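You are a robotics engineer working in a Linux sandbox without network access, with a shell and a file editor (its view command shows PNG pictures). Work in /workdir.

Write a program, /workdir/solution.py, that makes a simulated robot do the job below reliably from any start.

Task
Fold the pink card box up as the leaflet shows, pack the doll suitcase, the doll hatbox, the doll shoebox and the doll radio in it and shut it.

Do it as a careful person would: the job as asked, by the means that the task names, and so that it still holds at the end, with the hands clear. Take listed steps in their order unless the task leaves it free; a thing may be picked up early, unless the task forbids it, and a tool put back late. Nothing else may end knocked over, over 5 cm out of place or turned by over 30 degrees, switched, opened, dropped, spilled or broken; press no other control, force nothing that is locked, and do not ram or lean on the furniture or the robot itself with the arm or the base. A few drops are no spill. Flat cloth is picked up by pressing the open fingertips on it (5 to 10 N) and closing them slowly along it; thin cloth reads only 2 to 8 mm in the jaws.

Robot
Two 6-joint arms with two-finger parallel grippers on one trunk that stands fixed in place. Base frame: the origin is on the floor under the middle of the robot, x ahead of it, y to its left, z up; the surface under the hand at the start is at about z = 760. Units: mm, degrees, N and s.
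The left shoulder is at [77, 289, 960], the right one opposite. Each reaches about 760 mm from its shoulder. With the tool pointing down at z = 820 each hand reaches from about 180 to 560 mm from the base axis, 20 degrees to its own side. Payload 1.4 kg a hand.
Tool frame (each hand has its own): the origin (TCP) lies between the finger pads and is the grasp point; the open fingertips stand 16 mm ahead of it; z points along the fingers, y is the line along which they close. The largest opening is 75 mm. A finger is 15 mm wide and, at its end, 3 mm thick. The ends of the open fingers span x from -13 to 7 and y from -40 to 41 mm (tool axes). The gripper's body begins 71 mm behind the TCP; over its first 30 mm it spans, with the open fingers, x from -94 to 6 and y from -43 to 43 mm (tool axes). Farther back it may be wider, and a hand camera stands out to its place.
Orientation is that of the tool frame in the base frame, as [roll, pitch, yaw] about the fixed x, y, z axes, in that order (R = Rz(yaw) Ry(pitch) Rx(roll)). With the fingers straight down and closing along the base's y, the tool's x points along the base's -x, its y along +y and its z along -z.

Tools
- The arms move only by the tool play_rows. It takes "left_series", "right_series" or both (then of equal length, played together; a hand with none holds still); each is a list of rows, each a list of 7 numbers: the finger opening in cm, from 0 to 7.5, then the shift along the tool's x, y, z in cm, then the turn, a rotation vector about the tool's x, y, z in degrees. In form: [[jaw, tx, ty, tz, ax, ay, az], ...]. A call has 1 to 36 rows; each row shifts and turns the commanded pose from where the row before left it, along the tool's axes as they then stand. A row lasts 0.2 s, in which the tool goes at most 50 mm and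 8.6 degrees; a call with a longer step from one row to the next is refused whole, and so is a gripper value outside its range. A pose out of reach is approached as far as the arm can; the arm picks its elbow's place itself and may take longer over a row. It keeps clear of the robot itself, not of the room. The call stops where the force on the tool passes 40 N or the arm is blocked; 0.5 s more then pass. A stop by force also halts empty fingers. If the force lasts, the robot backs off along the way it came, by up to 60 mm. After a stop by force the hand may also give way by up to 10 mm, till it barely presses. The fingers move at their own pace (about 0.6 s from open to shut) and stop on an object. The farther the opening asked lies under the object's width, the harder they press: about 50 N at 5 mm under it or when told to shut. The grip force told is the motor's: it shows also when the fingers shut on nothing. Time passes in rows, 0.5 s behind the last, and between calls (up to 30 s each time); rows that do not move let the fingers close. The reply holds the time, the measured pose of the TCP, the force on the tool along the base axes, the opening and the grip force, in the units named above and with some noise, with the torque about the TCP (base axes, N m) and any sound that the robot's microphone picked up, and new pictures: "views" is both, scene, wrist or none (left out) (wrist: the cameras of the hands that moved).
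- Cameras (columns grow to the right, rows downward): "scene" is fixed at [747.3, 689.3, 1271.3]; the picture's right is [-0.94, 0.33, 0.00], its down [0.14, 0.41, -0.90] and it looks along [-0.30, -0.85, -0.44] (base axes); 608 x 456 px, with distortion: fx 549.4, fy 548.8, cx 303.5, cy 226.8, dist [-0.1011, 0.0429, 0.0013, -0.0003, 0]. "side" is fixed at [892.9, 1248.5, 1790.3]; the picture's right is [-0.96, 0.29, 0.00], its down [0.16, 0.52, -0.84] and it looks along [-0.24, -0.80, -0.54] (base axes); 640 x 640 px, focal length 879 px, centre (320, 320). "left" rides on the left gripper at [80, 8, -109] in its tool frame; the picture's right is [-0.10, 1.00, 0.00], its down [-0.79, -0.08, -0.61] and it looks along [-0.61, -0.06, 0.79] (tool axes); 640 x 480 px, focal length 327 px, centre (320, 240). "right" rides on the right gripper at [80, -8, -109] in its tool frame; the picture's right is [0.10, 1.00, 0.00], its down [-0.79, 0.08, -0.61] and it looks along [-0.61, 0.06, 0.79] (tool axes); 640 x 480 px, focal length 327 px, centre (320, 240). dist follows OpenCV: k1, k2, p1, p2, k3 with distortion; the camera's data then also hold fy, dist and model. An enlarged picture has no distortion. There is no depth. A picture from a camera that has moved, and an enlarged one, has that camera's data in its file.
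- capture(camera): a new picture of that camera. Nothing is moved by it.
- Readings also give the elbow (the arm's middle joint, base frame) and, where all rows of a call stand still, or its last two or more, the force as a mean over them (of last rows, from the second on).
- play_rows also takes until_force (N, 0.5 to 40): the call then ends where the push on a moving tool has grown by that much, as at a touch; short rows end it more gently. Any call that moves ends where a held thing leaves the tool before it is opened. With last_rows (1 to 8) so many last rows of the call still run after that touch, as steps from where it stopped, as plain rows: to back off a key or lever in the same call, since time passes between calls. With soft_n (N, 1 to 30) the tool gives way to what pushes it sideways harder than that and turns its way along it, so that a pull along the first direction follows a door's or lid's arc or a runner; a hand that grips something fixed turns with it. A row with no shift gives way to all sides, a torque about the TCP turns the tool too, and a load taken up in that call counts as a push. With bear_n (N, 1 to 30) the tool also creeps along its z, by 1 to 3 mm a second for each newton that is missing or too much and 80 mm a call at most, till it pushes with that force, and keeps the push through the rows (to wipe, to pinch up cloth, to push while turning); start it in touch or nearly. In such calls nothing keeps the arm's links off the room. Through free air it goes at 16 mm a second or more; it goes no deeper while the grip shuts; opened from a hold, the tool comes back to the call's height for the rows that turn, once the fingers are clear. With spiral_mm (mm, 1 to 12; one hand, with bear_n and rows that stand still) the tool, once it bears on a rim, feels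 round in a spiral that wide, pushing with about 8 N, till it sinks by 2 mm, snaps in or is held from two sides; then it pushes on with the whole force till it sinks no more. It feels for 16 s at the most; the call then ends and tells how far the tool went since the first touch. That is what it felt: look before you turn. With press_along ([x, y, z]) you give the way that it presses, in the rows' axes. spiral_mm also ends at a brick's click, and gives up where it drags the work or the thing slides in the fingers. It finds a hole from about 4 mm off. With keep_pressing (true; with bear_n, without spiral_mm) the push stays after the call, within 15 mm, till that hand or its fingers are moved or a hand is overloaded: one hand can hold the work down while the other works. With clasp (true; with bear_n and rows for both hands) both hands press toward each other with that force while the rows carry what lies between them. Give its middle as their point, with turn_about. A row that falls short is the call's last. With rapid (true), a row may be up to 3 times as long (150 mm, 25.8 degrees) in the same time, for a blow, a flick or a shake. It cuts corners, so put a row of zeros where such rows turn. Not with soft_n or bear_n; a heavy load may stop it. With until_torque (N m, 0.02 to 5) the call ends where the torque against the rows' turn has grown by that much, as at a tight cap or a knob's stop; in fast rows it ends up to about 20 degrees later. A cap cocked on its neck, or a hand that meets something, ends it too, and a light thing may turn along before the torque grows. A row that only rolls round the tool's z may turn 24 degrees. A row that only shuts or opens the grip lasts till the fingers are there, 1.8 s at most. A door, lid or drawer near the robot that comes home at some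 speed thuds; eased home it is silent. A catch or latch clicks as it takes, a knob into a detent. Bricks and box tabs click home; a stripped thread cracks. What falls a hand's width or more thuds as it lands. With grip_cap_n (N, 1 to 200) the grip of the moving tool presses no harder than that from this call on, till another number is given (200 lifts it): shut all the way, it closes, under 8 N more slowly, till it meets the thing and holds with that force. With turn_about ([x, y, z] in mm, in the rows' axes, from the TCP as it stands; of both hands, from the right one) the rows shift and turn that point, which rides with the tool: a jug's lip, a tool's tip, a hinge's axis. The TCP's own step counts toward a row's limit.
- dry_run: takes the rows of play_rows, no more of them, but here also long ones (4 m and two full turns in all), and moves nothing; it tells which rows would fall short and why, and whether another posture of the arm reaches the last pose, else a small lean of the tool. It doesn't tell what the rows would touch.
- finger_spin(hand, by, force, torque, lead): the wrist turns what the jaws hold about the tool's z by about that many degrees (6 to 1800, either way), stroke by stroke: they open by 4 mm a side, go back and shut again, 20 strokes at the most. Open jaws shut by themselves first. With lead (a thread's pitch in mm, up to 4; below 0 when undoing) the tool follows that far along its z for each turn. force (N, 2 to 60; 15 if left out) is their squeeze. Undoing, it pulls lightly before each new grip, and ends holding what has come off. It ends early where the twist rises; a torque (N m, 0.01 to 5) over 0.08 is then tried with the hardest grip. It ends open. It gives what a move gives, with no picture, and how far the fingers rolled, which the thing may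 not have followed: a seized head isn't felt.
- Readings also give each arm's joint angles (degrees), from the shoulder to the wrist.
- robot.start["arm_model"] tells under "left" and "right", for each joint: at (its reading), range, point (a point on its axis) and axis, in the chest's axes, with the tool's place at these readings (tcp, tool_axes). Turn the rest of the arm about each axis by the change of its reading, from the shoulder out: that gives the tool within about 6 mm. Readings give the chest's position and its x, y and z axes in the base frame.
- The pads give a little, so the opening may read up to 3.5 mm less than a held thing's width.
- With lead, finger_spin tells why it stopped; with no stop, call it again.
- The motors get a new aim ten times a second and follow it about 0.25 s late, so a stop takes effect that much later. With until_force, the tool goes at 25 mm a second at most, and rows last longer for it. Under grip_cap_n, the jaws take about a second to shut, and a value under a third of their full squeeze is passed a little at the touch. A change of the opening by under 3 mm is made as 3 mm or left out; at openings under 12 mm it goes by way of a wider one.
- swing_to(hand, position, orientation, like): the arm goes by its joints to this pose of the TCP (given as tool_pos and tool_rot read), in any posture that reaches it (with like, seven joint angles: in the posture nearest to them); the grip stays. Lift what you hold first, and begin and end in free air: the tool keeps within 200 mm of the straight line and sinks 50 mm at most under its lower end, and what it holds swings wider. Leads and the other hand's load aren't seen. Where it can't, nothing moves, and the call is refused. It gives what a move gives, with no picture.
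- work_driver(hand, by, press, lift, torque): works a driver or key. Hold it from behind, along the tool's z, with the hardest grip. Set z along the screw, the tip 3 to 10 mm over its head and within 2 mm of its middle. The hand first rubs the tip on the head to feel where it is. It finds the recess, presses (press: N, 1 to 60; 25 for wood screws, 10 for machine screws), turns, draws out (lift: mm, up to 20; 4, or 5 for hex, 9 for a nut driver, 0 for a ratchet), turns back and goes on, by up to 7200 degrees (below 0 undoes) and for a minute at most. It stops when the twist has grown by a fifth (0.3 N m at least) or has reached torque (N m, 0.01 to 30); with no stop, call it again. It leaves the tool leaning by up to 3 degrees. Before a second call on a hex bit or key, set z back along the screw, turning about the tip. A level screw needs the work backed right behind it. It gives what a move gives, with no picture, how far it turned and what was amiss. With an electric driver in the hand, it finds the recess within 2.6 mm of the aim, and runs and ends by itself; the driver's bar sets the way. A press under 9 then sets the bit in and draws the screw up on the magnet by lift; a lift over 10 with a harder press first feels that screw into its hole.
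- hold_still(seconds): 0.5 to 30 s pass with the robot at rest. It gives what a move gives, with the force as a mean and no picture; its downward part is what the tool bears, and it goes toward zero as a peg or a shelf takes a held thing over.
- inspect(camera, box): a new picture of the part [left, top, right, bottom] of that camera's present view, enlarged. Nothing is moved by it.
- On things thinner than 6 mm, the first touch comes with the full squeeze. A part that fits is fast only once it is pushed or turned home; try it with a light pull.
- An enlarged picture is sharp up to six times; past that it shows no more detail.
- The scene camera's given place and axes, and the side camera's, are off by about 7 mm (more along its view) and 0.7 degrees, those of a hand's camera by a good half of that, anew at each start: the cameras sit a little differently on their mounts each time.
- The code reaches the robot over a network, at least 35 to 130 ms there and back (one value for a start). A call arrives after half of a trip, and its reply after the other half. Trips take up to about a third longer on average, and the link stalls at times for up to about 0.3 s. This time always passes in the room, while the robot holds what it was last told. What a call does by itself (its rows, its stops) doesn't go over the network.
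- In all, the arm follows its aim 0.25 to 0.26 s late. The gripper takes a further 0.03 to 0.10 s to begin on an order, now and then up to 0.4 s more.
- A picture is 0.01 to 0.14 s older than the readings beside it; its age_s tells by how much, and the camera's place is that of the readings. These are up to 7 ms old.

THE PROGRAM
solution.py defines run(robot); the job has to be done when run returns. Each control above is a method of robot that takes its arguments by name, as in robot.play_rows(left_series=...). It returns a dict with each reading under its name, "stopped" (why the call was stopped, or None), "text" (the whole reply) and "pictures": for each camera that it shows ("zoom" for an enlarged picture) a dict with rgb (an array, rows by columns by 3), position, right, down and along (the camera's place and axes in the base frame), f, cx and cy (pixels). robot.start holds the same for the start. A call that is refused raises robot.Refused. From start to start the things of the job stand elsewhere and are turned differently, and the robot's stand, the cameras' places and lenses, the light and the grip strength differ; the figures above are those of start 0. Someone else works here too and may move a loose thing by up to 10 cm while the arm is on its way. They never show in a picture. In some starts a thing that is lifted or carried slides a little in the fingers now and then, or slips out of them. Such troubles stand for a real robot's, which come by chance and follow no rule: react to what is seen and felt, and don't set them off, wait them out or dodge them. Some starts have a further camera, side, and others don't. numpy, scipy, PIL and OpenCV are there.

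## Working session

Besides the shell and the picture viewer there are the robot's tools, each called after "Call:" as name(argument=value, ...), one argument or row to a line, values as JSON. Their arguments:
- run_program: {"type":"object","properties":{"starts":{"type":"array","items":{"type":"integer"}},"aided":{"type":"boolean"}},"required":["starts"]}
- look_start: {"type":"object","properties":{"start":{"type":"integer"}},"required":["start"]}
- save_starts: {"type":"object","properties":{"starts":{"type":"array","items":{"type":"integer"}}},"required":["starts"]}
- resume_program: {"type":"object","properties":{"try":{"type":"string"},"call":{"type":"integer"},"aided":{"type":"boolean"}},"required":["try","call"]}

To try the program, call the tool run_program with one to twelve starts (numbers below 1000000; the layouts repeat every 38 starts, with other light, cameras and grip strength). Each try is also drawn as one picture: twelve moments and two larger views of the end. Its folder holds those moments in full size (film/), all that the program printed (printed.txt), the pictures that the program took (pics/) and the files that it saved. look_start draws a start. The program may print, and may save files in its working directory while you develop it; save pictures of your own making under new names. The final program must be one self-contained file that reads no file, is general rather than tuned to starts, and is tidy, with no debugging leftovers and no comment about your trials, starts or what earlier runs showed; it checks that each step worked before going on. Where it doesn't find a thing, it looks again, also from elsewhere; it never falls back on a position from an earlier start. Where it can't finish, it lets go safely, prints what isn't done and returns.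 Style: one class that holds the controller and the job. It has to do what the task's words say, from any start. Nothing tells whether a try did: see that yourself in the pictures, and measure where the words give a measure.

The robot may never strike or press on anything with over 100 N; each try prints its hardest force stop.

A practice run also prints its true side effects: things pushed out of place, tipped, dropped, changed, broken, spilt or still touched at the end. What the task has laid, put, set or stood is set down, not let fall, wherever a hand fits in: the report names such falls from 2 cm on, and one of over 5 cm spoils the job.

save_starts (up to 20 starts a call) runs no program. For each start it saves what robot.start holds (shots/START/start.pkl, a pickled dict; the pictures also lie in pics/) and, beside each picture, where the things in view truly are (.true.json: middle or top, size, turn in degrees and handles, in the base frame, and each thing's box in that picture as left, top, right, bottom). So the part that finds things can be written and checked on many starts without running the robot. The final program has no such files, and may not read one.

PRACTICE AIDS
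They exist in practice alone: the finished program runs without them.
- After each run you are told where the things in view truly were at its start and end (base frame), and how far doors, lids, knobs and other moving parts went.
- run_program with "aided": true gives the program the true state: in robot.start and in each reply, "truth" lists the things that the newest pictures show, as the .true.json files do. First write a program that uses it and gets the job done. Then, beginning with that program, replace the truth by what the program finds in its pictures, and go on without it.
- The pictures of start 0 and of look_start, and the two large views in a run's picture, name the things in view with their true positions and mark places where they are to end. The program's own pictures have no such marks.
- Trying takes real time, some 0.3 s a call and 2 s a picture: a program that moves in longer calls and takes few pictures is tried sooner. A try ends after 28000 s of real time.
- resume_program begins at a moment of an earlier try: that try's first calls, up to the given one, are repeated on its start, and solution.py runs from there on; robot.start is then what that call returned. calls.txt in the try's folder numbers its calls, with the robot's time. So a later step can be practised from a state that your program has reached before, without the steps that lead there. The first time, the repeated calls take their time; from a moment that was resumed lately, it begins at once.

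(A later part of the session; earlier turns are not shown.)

```bash
cd /workdir/src; ls -la; wc -l *.py; cat mk.sh; cat a_geom.py
```

```text
total 212
drwxr-xr-x 2 agent agent  4096 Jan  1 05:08 .
drwxr-xr-x 8 agent agent  4096 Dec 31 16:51 ..
-rw-r--r-- 1 agent agent 22478 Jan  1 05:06 a_geom.py
-rw-r--r-- 1 agent agent 36859 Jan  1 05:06 b_core.py
-rw-r--r-- 1 agent agent 52796 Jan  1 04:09 c_job.py
-rw-r--r-- 1 agent agent  5929 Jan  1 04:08 d_dev.py
-rw-r--r-- 1 agent agent   753 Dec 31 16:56 e1.py
-rw-r--r-- 1 agent agent   424 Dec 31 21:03 e10.py
-rw-r--r-- 1 agent agent   205 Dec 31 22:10 e11.py
-rw-r--r-- 1 agent agent   672 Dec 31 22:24 e12.py
-rw-r--r-- 1 agent agent   280 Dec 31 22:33 e13.py
-rw-r--r-- 1 agent agent  1790 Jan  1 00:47 e14.py
-rw-r--r-- 1 agent agent  1309 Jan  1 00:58 e15.py
-rw-r--r-- 1 agent agent   637 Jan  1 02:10 e16.py
-rw-r--r-- 1 agent agent   213 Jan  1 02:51 e17.py
-rw-r--r-- 1 agent agent   641 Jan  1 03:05 e18.py
-rw-r--r-- 1 agent agent    38 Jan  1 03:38 e19.py
-rw-r--r-- 1 agent agent  2062 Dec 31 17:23 e2.py
-rw-r--r-- 1 agent agent  1452 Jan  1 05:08 e20.py
-rw-r--r-- 1 agent agent  1322 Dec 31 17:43 e3.py
-rw-r--r-- 1 agent agent  1888 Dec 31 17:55 e4.py
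-rw-r--r-- 1 agent agent   811 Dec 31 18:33 e5.py
-rw-r--r-- 1 agent agent  1258 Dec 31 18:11 e6.py
-rw-r--r-- 1 agent agent   481 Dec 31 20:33 e7.py
-rw-r--r-- 1 agent agent   652 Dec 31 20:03 e8.py
-rw-r--r-- 1 agent agent   188 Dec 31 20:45 e9.py
-rwxr-xr-x 1 agent agent   199 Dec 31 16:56 mk.sh
   497 a_geom.py
   643 b_core.py
   838 c_job.py
   118 d_dev.py
    15 e1.py
    10 e10.py
     6 e11.py
    16 e12.py
     8 e13.py
    39 e14.py
    27 e15.py
    14 e16.py
     6 e17.py
    15 e18.py
     4 e19.py
    43 e2.py
    23 e20.py
    28 e3.py
    30 e4.py
    16 e5.py
    16 e6.py
    13 e7.py
    15 e8.py
     6 e9.py
  2446 total
#!/bin/bash
cd /workdir/src; cat a_geom.py b_core.py $( [ -f c_job.py ] && echo c_job.py ) d_dev.py "$@" > /workdir/solution.py; python -c "import ast;ast.parse(open('/workdir/solution.py').read())"
"""Folds the pink card box, packs the four doll things in it and shuts it.

Lengths are in mm, angles in degrees. The box frame has its origin on the table under the middle of the
box's bottom, x to the box's right, y toward its lid and z up.
"""
from contextlib import suppress
from copy import copy
from functools import lru_cache, reduce
from itertools import permutations, product
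from types import SimpleNamespace

import cv2
import numpy as np
from scipy import ndimage
from scipy.spatial.transform import Rotation

TABLE = 760.0
X, Y, Z = np.eye(3)


def turn(vector):
    """Rotation matrices of rotation vectors."""
    vector = np.asarray(vector, float)
    return Rotation.from_rotvec(vector.reshape(-1, 3), degrees=True).as_matrix().reshape(vector.shape + (3,))


def about(axis, angle):
    """Rotation matrices of angles about one axis."""
    cross = np.cross(np.eye(3), axis)
    return np.eye(3) + np.multiply.outer(sin(angle), cross) + np.multiply.outer(1 - cos(angle), cross @ cross)


def turn_of(matrix):
    return Rotation.from_matrix(matrix).as_rotvec(degrees=True)


def apply(matrix, vector):
    return (matrix @ np.asarray(vector, float)[..., None])[..., 0]


def unit(vector):
    return vector / np.maximum(np.linalg.norm(vector, axis=-1, keepdims=True), 1e-9)


def sin(angle):
    return np.sin(np.radians(angle))


def cos(angle):
    return np.cos(np.radians(angle))


def atan2(y, x):
    return np.degrees(np.arctan2(y, x))


def acos(value):
    return np.degrees(np.arccos(np.clip(value, -1, 1)))


def varied(move, **changes):
    return SimpleNamespace(**vars(move) | changes)


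def variant(move, number):
    """One of a move's variants."""
    return varied(move, **{name: value[number] for name, value in vars(move).items()
                           if isinstance(value, np.ndarray) and len(value) == len(move.merit)})


# ---------------------------------------------------------------- the arms

SIDE = {'left': 1, 'right': -1}
OTHER = {'left': 'right', 'right': 'left'}
LIMITS = np.array([[-148, 173], [-88, 118], [2, 175], [-88, 88], [2, 178], [-118, 118.]])
FLANGE = np.array([[0, 0, 1], [0, 1, 0], [-1, 0, 0.]])
DOWN = np.diag([-1., 1, -1])
UPPER, FORE, WRIST, HAND = 264.0, 252.24, 74.0, np.array([44, 0, 166.3])
FORE_BEND, TIP = 13.76, np.array([.75, 0, 15.5])
STIFFNESS = np.array([80, 80, 80, 10, 10, 10.])
MOUNT = {hand: (np.array([[-.0976 * s, .9952, 0], [-.787, -.0772 * s, -.6122], [-.6093, -.0597 * s, .7907]]).T,
                np.array([80, 7.8 * s, -109.4])) for hand, s in SIDE.items()}


def arm_foot(hand):
    return np.array([60, 300. * SIDE[hand], 960])


def chain(hand, q):
    """The tool's place and axes, and a point on and the direction of each joint's axis."""
    q, s = np.asarray(q, float), SIDE[hand]
    plane = about(Z, -s * q[..., 0])
    out, across = plane[..., 0], plane[..., 1]
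    slope = q[..., 1] + q[..., 2] - 90
    pitch = slope + q[..., 3]
    points = [arm_foot(hand) + 0 * out]
    for length, dip in ((20, 0 * slope), (UPPER, q[..., 1] - 90), (FORE, slope - FORE_BEND), (WRIST, pitch)):
        points.append(points[-1] + length * (cos(dip)[..., None] * out - sin(dip)[..., None] * Z))
    wrist = plane @ about(Y, pitch)
    axes = wrist @ about(Z, s * (q[..., 4] - 90)) @ about(X, -s * q[..., 5]) @ FLANGE
    directions = [-s * plane[..., 2], across, across, across, s * wrist[..., 2], -s * axes[..., 2]]
    return points[-1] + axes @ HAND, axes, np.stack(points + points[-1:], -2), np.stack(directions, -2)


def forward(hand, q):
    return chain(hand, q)[:2]


def inverse(hand, place, axes):
    """Joint angles for tool poses, and how far they stay inside the arm's reach and limits."""
    s = SIDE[hand]
    wrist = place - axes @ HAND - arm_foot(hand)
    far = np.hypot(wrist[..., 0], wrist[..., 1])
    east, north = wrist[..., :1] / far[..., None], wrist[..., 1:2] / far[..., None]
    out, across, up = east * axes[..., 0, :] + north * axes[..., 1, :], east * axes[..., 1, :] - north * axes[..., 0, :], axes[..., 2, :]
    level = np.hypot(out[..., 2], up[..., 2]) + 1e-9
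    ahead, down = out[..., 2] / level, -up[..., 2] / level
    r, z = far - 20 - WRIST * ahead, wrist[..., 2] + WRIST * down
    span = np.hypot(r, z)
    elbow = 180 + FORE_BEND - acos((UPPER ** 2 + FORE ** 2 - span ** 2) / (2 * UPPER * FORE))
    shoulder = 90 - atan2(z, r) - acos((UPPER ** 2 + span ** 2 - FORE ** 2) / (2 * UPPER * span))
    roll = atan2(across[..., 0] / level, -down * out[..., 0] - ahead * up[..., 0])
    q = np.stack([-s * atan2(wrist[..., 1], wrist[..., 0]), shoulder, elbow, atan2(down, ahead) - shoulder - elbow + 90,
                  90 + s * atan2(across[..., 2], level), -s * roll], -1)
    room = np.minimum(q - LIMITS[:, 0], LIMITS[:, 1] - q).min(-1)
    return q, np.minimum(room, UPPER + FORE - span)


def jacobian(hand, q, point):
    """Metres that a point of the tool goes for a radian of each joint."""
    _, _, points, directions = chain(hand, q)
    return np.cross(directions, point - points) / 1000


def finger_points(side, opening):
    """Corners of slices through one finger, in the tool frame."""
    slices = ((15.5, -5, 2.2), (8, -13, 3.6), (0, -22, 5), (-13, -39, 7), (-26, -58, 12), (-45, -95, 20), (-65, -95, 23))
    return np.array([[[x, side * (opening / 2 + y), z] for x, y in ((6.5, 0), (6.5, thick), (back, thick), (back, 0))]
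                     for z, back, thick in slices])


def finger_tip(side, opening):
    return TIP + np.multiply.outer(side * opening / 2, Y)


@lru_cache(64)
def hand_balls(opening):
    """Balls [x, y, z, radius] that outline the hand, in the tool frame."""
    balls = []
    for side in (1, -1):
        slices = finger_points(side, opening)
        for upper, lower in zip(slices[:-1], slices[1:]):
            for u in (0, .5):
                a, b, c, d = upper + u * (lower - upper)
                count = int((a[0] - d[0]) / 9) + 2
                balls += [[*p, 0] for p in np.r_[np.linspace(a, d, count), np.linspace(b, c, count)]]
    balls += [[x, y, -80, 15] for x in np.linspace(-82, -8, 5) for y in np.linspace(-30, 30, 4)]
    balls += [[-44, 0, z, 33] for z in (-110, -135, -166)]
    balls += [[x, 0, -124, 14] for x in (0, 20, 40, 60)] + [[90, 0, -117, 27]]
    return np.array(balls)


def link_balls(points, directions, side):
    """Balls that outline the wrist with its motor, the forearm and the upper arm."""
    shares = [(3, 0, 42), (3, .5, 38), (3, 1, 38)] + [(k, u, 44) for k in (1, 2) for u in (.4, .6, .8)] + \
             [(2, 0, 52), (2, .2, 50)]
    centres = [points[..., k, :] * (1 - u) + points[..., k + 1, :] * u for k, u, _ in shares]
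    centres += [points[..., 4, :] + side * out * directions[..., 4, :] for out in (45, 70)]
    return np.stack(centres, -2), np.array([radius for _, _, radius in shares] + [38, 38.])


def foremost(axes, direction, depth=99.):
    """The point of a finger's pad that lies farthest in a direction, among those near its lowest point."""
    x, z = [6.5, 6.5, -5, -13, -22, -39], [-20, 15.5, 15.5, 8, 0, -13]
    share = np.linspace(0, 5, 61)
    outline = np.c_[np.interp(share, range(6), x), 0 * share, np.interp(share, range(6), z)]
    placed = outline @ np.swapaxes(axes, -1, -2)
    near = placed[..., 2] <= placed[..., 2].min(-1, keepdims=True) + depth
    return outline[np.where(near, placed @ direction, -np.inf).argmax(-1)]


# The largest parts of a hand, for rough checks: [x, y, z, radius].
BULK = np.array([[-44, 0, -90, 55], [90, 0, -117, 37], [-44, 0, -170, 50], [-40, 0, -35, 20]])
# How far each ball of an arm may be off when the fingertips are where they should be.
LOOSE = np.r_[np.clip(.06 * (15.5 - hand_balls(0)[:, 2]), 0, 8), [8] * 13]


# ---------------------------------------------------------------- the box

def box_panels():
    """name: parent, a point on the crease, its direction, the outline (anticlockwise), its cut edges."""
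    def mirror(outline):
        return [(-x, y) for x, y in outline][::-1]

    def both(half):
        return half + mirror(half)

    panels = {
        'base': (None, (0, 0), (1, 0), both([(96.5, -71.5), (96.5, 71.5)]), []),
        'front': ('base', (0, -71.5), (-1, 0), both([(98, -119.5), (98, -71.5)]), [0, 2]),
        'top': ('front', (0, -119.5), (-1, 0), both([(93.5, -126.4), (93.5, -119.5)]), []),
        'inner': ('top', (0, -126.4), (-1, 0), both([(90.4, -172.9), (93.5, -126.4)]), [0, 2]),
        'back': ('base', (0, 71.5), (1, 0), both([(96.3, 71.5), (96.3, 119.5)]), [0, 2]),
        'lid': ('back', (0, 119.5), (1, 0), both([(92, 119.5), (92, 253.2)]), []),
        'flap': ('lid', (0, 253.2), (1, 0), both([(87, 253.2), (75.3, 293.5)]), [0, 1, 2])}
    for tag, s in (('R', 1), ('L', -1)):
        for name, parent, point, axis, outline, cuts in (
                ('side', 'base', (96.5, 0), (0, -1), [(96.5, -68.3), (144.6, -68.3), (144.6, 68.3), (96.5, 68.3)], [1]),
                ('ear', 'side' + tag, (0, -68.3), (-1, 0),
                 [(99.6, -68.3), (99.6, -128.3), (132.8, -128.3), (142.9, -108), (142.9, -68.3)], [0, 1, 2, 3]),
                ('rear', 'side' + tag, (0, 68.3), (1, 0),
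                 [(99.6, 68.3), (142.9, 68.3), (142.9, 104), (132.8, 124), (99.6, 124)], [1, 2, 3, 4]),
                ('wing', 'lid', (92, 0), (0, -1),
                 [(92, 125), (99, 126), (107, 131), (115.5, 141), (124, 153), (132, 170), (132, 231.4), (92, 247)],
                 [1, 2, 3, 4, 5, 6])):
            if s < 0:
                outline, cuts = mirror(outline), [(len(outline) - 2 - i) % len(outline) for i in cuts]
            panels[name + tag] = (parent, (s * point[0], point[1]), (axis[0], s * axis[1]), outline, cuts)
    return {name: (parent, np.array([*point, 1.5]), np.array([*axis, 0.]), np.array(outline, float), cuts)
            for name, (parent, point, axis, outline, cuts) in panels.items()}


PANELS = box_panels()
NAMES = list(PANELS)
NUMBER = {name: k for k, name in enumerate(NAMES)}
TORQUE = 190.0  # N mm that it takes to fold a long crease
MIDDLE, RIM = ((-60, -55), (60, 55)), ((-30, -68), (30, -67))


def carriers(name):
    """The panels whose creases move this one."""
    return [name] + carriers(PANELS[name][0]) if PANELS[name][0] else []


CARRIED = np.array([[other in carriers(name) for other in NAMES] for name in NAMES])


def panel_frames(angles):
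    """Turn and shift that take each panel from the flat blank to its place in the box frame."""
    turns = turn(np.array([panel[2] for panel in PANELS.values()]) * np.asarray(angles)[:, None])
    axes, shifts = [np.eye(3)], [np.zeros(3)]
    for k, (parent, point, *_) in list(enumerate(PANELS.values()))[1:]:
        axes.append(axes[NUMBER[parent]] @ turns[k])
        shifts.append(axes[NUMBER[parent]] @ (point - turns[k] @ point) + shifts[NUMBER[parent]])
    return np.array(axes), np.array(shifts)


def edge_samples(step=4):
    """Rows [panel, x, y, outward x, outward y] along the blank's cut edges."""
    rows = []
    for k, (name, (_, _, _, outline, cuts)) in enumerate(PANELS.items()):
        edges = [(outline[i], outline[(i + 1) % len(outline)]) for i in cuts]
        if name == 'base':
            for x0, x1 in ((34.5, 71.1), (-71.1, -34.5)):
                edges += [((x0, -62.8), (x1, -62.8)), ((x1, -67.5), (x0, -67.5))]
        if name == 'inner':
            edges += [((x0, y), (x1, y)) for x0, x1, y in ((-90.4, -71, -172.9), (-68, -38, -175.7), (-35, 35, -172.9),
                                                           (38, 68, -175.7), (71, 90.4, -172.9))]
        for a, b in np.array(edges, float).reshape(-1, 2, 2):
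            count, along = max(1, int(np.linalg.norm(b - a) / step)), unit(b - a)
            rows += [[k, *(a + (b - a) * (i + .5) / count), along[1], -along[0]] for i in range(count)]
    return np.array(rows)


EDGES = edge_samples()


def outside(name, flat):
    """How far points of the flat blank lie outside a panel's outline (below zero: inside)."""
    outline = PANELS[name][3]
    along = unit(np.roll(outline, -1, 0) - outline)
    normals = np.c_[along[:, 1], -along[:, 0]]
    return (flat[..., :2] @ normals.T - (outline * normals).sum(1)).max(-1)


def card_samples(step=18):
    """Rows [panel, x, y] spread over the blank."""
    rows = []
    for k, (name, (*_, outline, _)) in enumerate(PANELS.items()):
        lines = [np.linspace(low, high, int((high - low) / step) + 2) for low, high in zip(outline.min(0), outline.max(0))]
        grid = np.array(list(product(*lines)))
        rows += [[k, *point] for point in (*grid[outside(name, grid) < .1], *outline)]
    return np.unique(rows, axis=0)


CARD = card_samples()


def card_points(frames):
    k = CARD[:, 0].astype(int)
    return apply(frames[0][k], np.c_[CARD[:, 1:], 0 * k + 1.5]) + frames[1][k]


def tilted(frames, angle):
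    """The panels' frames when the box rides on its front edge."""
    swing, edge = about(X, angle), -73 * Y
    return swing @ frames[0], (frames[1] - edge) @ swing.T + edge


def panel_gap(frames, name, points):
    """Distance of points of the box frame from a panel."""
    k = NUMBER[name]
    flat = (points - frames[1][k]) @ frames[0][k]
    beside, above = outside(name, flat), abs(flat[..., 2] - 1.5) - 1.5
    return np.hypot(np.maximum(beside, 0), np.maximum(above, 0)) + np.minimum(np.maximum(beside, above), 0)


def card_between(frames, eye, points, own, upto=.995):
    """Whether the ray from the eye to each point meets a panel other than its own."""
    met = np.zeros(len(points), bool)
    for k, name in enumerate(NAMES):
        start = (eye - frames[1][k]) @ frames[0][k]
        ray = (points - eye) @ frames[0][k]
        share = (1.5 - start[2]) / np.where(abs(ray[:, 2]) < 1e-9, 1e-9, ray[:, 2])
        met |= (outside(name, start + share[:, None] * ray) < 0) & (share > 0) & (share < upto) & (own != k)
    return met


# ---------------------------------------------------------------- the things to pack

# name: size and hue
ITEMS = {'suitcase': ((60, 42, 18), 180), 'hatbox': ((44, 44, 18), 275), 'shoebox': ((50, 30, 18), 48), 'radio': ((52, 30, 17), 0)}
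STOWAGE = np.array([[-84, -54], [84, 62]])  # the part of the box's bottom that its wings and flap leave free


def item_outline(name):
    """Points around an item's foot and top, from the middle of its foot."""
    angles = np.arange(0, 360, 15)
    ring = np.c_[cos(angles), sin(angles)]
    ring = ring if name == 'hatbox' else ring / abs(ring).max(1, keepdims=True)
    return np.array([[*point, z] for point in ring / 2 for z in (0, 1)]) * ITEMS[name][0]


def item_points(name, pose):
    """An item's outline in the base frame. Its pose is x, y, yaw and the height of its foot over the table."""
    return in_room(pose[None], item_outline(name))[0] + pose[3] * Z


# ---------------------------------------------------------------- the room

CELL, CORNER, CELLS = 5, np.array([0, -800, TABLE]), np.array([220, 290, 80])
GROUND = np.stack(np.meshgrid(*map(np.arange, CELLS[:2]), 0, indexing='ij'), -1)[:, :, 0] * CELL + CORNER
LEVELS = (0, 12, 25, 45, 70, 100, 140, 190, 250, 330)
BEAM, MAST = np.array([[-120, -435, 792], [178, 435, 862]]), 45


def cells(points):
    """Indices of the room's grid for points of the base frame."""
    return tuple(np.clip((points[..., i] - CORNER[i]) / CELL + .5, 0, CELLS[i] - 1).astype(np.intp) for i in range(points.shape[-1]))


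def inside(mask):
    """How far each cell of the ground lies inside a mask."""
    return CELL * cv2.distanceTransform(np.uint8(mask), cv2.DIST_L2, 5).clip(0, 200)


def distance_field(heights):
    """Each cell's distance from the robot's beam and mast and from things of these heights on the table."""
    z = CELL * np.arange(CELLS[2], dtype=np.float32)
    beside = np.linalg.norm(GROUND[..., :2] - np.clip(GROUND[..., :2], *BEAM[:, :2]), axis=-1).astype(np.float32)
    squares = beside[..., None] ** 2 + np.float32(z - np.clip(z, *BEAM[:, 2] - TABLE)) ** 2
    squares = np.minimum(squares, np.float32(np.linalg.norm(GROUND[..., :2], axis=-1, keepdims=True) - MAST).clip(0) ** 2)
    for lower, upper in zip(LEVELS[:-1], LEVELS[1:]):
        squares = np.minimum(squares, inside(heights <= lower)[..., None] ** 2 + np.maximum(z - upper, 0) ** 2)
    return np.sqrt(squares)


def in_room(poses, points):
    """Where points of the box frame lie in the base frame, for each of many poses of the box."""
    places = np.tensordot(about(Z, poses[:, 2]), points, ([2], [-1]))
    return np.moveaxis(places, 1, -1) + np.c_[poses[:, :2], 0 * poses[:, 0] + TABLE].reshape(-1, *[1] * (points.ndim - 1), 3)


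# ---------------------------------------------------------------- pictures

def project(picture, points):
    """Pixels of points given in the camera's axes."""
    x, y = (points[..., i] / np.maximum(points[..., 2], 1) for i in (0, 1))
    if picture.get('dist') is not None:
        k1, k2, p1, p2, k3 = picture['dist']
        r2 = np.minimum(x * x + y * y, 1.5)
        gain = 1 + k1 * r2 + k2 * r2 ** 2 + k3 * r2 ** 3
        x, y = x * gain + 2 * p1 * x * y + p2 * (r2 + 2 * x * x), y * gain + p1 * (r2 + 2 * y * y) + 2 * p2 * x * y
    return np.stack([picture['f'] * x + picture['cx'], picture.get('fy', picture['f']) * y + picture['cy']], -1)


def told_camera(picture):
    u, _, v = np.linalg.svd(np.array([picture['right'], picture['down'], picture['along']], float).T)
    return u @ v, np.array(picture['position'], float)


def white_of(image):
    """The colour that grey things have in a picture."""
    light = image.max(2)
    greys = image[(np.ptp(image, axis=2) < .2 * light) & (light > 80) & (light < 250)]
    return np.median(greys / greys.mean(1, keepdims=True), 0) if len(greys) > 500 else np.ones(3, np.float32)


def card_colour(image):
    """Which pixels have the colour of the card."""
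    green, blue = (image[..., i] / np.maximum(image[..., 0], 1) for i in (1, 2))
    return (green > .45) & (green < .86) & (blue - green > -.03) & (blue - green < .15) & (image[..., 0] > 22)


def bright_colour(image, hue):
    """Which pixels have a strong colour of about this hue."""
    hues, strength, light = np.moveaxis(cv2.cvtColor(image, cv2.COLOR_RGB2HSV), -1, 0)
    return (abs((hues - hue + 180) % 360 - 180) < 17) & (strength > (.55 if hue < 90 else .3)) & (light > 35)


def disc(radius):
    return cv2.getStructuringElement(cv2.MORPH_ELLIPSE, (2 * radius + 1, 2 * radius + 1))


def grown(mask, *radii):
    """A mask or an image, widened by each of these radii in turn (below zero: narrowed)."""
    mask = np.float32(mask)
    for radius in radii:
        mask = (cv2.dilate if radius > 0 else cv2.erode)(mask, disc(abs(radius)))
    return mask


def lookup(view, image, points):
    """An image of a view's size, sampled where a grid of points of the base frame shows. Zero out of sight."""
    seen = (points - view.eye) @ view.axes
    pixels = np.where(seen[..., 2:] > 40, project(view.picture, seen), -9)
    return sample(cv2.copyMakeBorder(np.float32(image), 1, 1, 1, 1, cv2.BORDER_CONSTANT), pixels + 1)


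def silhouette(view, points, parts, shrink=1):
    """The pixels that some convex solids cover. Parts tells the solid that each point belongs to."""
    seen = (points - view.eye) @ view.axes
    pixels = np.int32(np.clip((project(view.picture, seen) + .5) / shrink - .5, -2000, 2000) * 16)
    mask = np.zeros(np.array(view.free.shape) // shrink, np.uint8)
    for part in np.unique(parts[seen[:, 2] > 15]):
        cv2.fillConvexPoly(mask, cv2.convexHull(pixels[(parts == part) & (seen[:, 2] > 15)]), 1, shift=4)
    return mask > 0


def weighed(view, matching, place, shrink):
    """A view in which each pixel weighs as much as its area at a place, and counts against if it doesn't match."""
    size = np.array(view.free.shape[::-1]) // shrink
    weights = np.float32(np.where(matching, 1, -1) * view.free)[:size[1] * shrink, :size[0] * shrink]
    area = (shrink * np.linalg.norm(view.eye - place) / view.picture['f']) ** 2
    return varied(view, shrink=shrink, weights=area * cv2.resize(weights, size.tolist(), interpolation=cv2.INTER_AREA))


def cover(views, points, parts):
    return sum(view.weights[silhouette(view, points, parts, view.shrink)].sum() for view in views)


def matches(views, masks):
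    """For each cell of the ground, the share of the views that show it in their masks, a little above the table."""
    seen, matching = np.moveaxis(sum(lookup(view, np.dstack([view.free, view.free & mask]), GROUND + 10 * Z)
                                     for view, mask in zip(views, masks)), -1, 0)
    return matching / (seen + .5)


def climb(score, start, steps, halvings):
    """The best score near a start, and where it is found."""
    value, place, steps = score(start), start, np.diag(steps)
    for _ in range(halvings + 1):
        old = None
        while old != value:
            old = value
            for step in (*steps, *-steps):
                value, place = max((value, place), (score(place + step), place + step), key=lambda pair: pair[0])
        steps = steps / 2
    return value, place


def sample(image, pixels):
    pixels = pixels.astype(np.float32)
    return cv2.remap(image, pixels[..., 0], pixels[..., 1], cv2.INTER_LINEAR, borderMode=cv2.BORDER_REPLICATE)


def fingertip(grey, guess, reach=30):
    """The pixel of a dark finger's apex near a guess, or None."""
    zoom, (x0, y0) = 4, (guess - reach).astype(int)
    grey = grey[y0:y0 + int(2.4 * reach), x0:x0 + 2 * reach].astype(np.float32)
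    grey = cv2.GaussianBlur(cv2.resize(grey, None, fx=zoom, fy=zoom, interpolation=cv2.INTER_CUBIC), (0, 0), 2)
    level = (np.percentile(grey, 2) + np.percentile(grey, 60)) / 2
    for _ in range(2):
        dark = cv2.morphologyEx((grey < level).astype(np.uint8), cv2.MORPH_OPEN, np.ones((9, 9), np.uint8))
        _, labels, stats, _ = cv2.connectedComponentsWithStats(dark)
        rooted = [k for k in np.unique(labels[-1]) if k]
        if not rooted:
            return None
        rows, columns = np.nonzero(labels == max(rooted, key=lambda k: stats[k, 4]))
        top = rows.min()
        if not 3 * zoom <= top < len(grey) - 6 * zoom:
            return None
        middle = columns[rows < top + 3 * zoom].mean()
        j = int(middle)
        level = (grey[top + 3 * zoom:top + 5 * zoom, j].mean()
                 + np.median(grey[max(0, top - 5 * zoom):top - 2 * zoom, max(0, j - 8):j + 8])) / 2
    return np.array([x0 + (middle + .5) / zoom - .5, y0 + top / zoom - .5])
```

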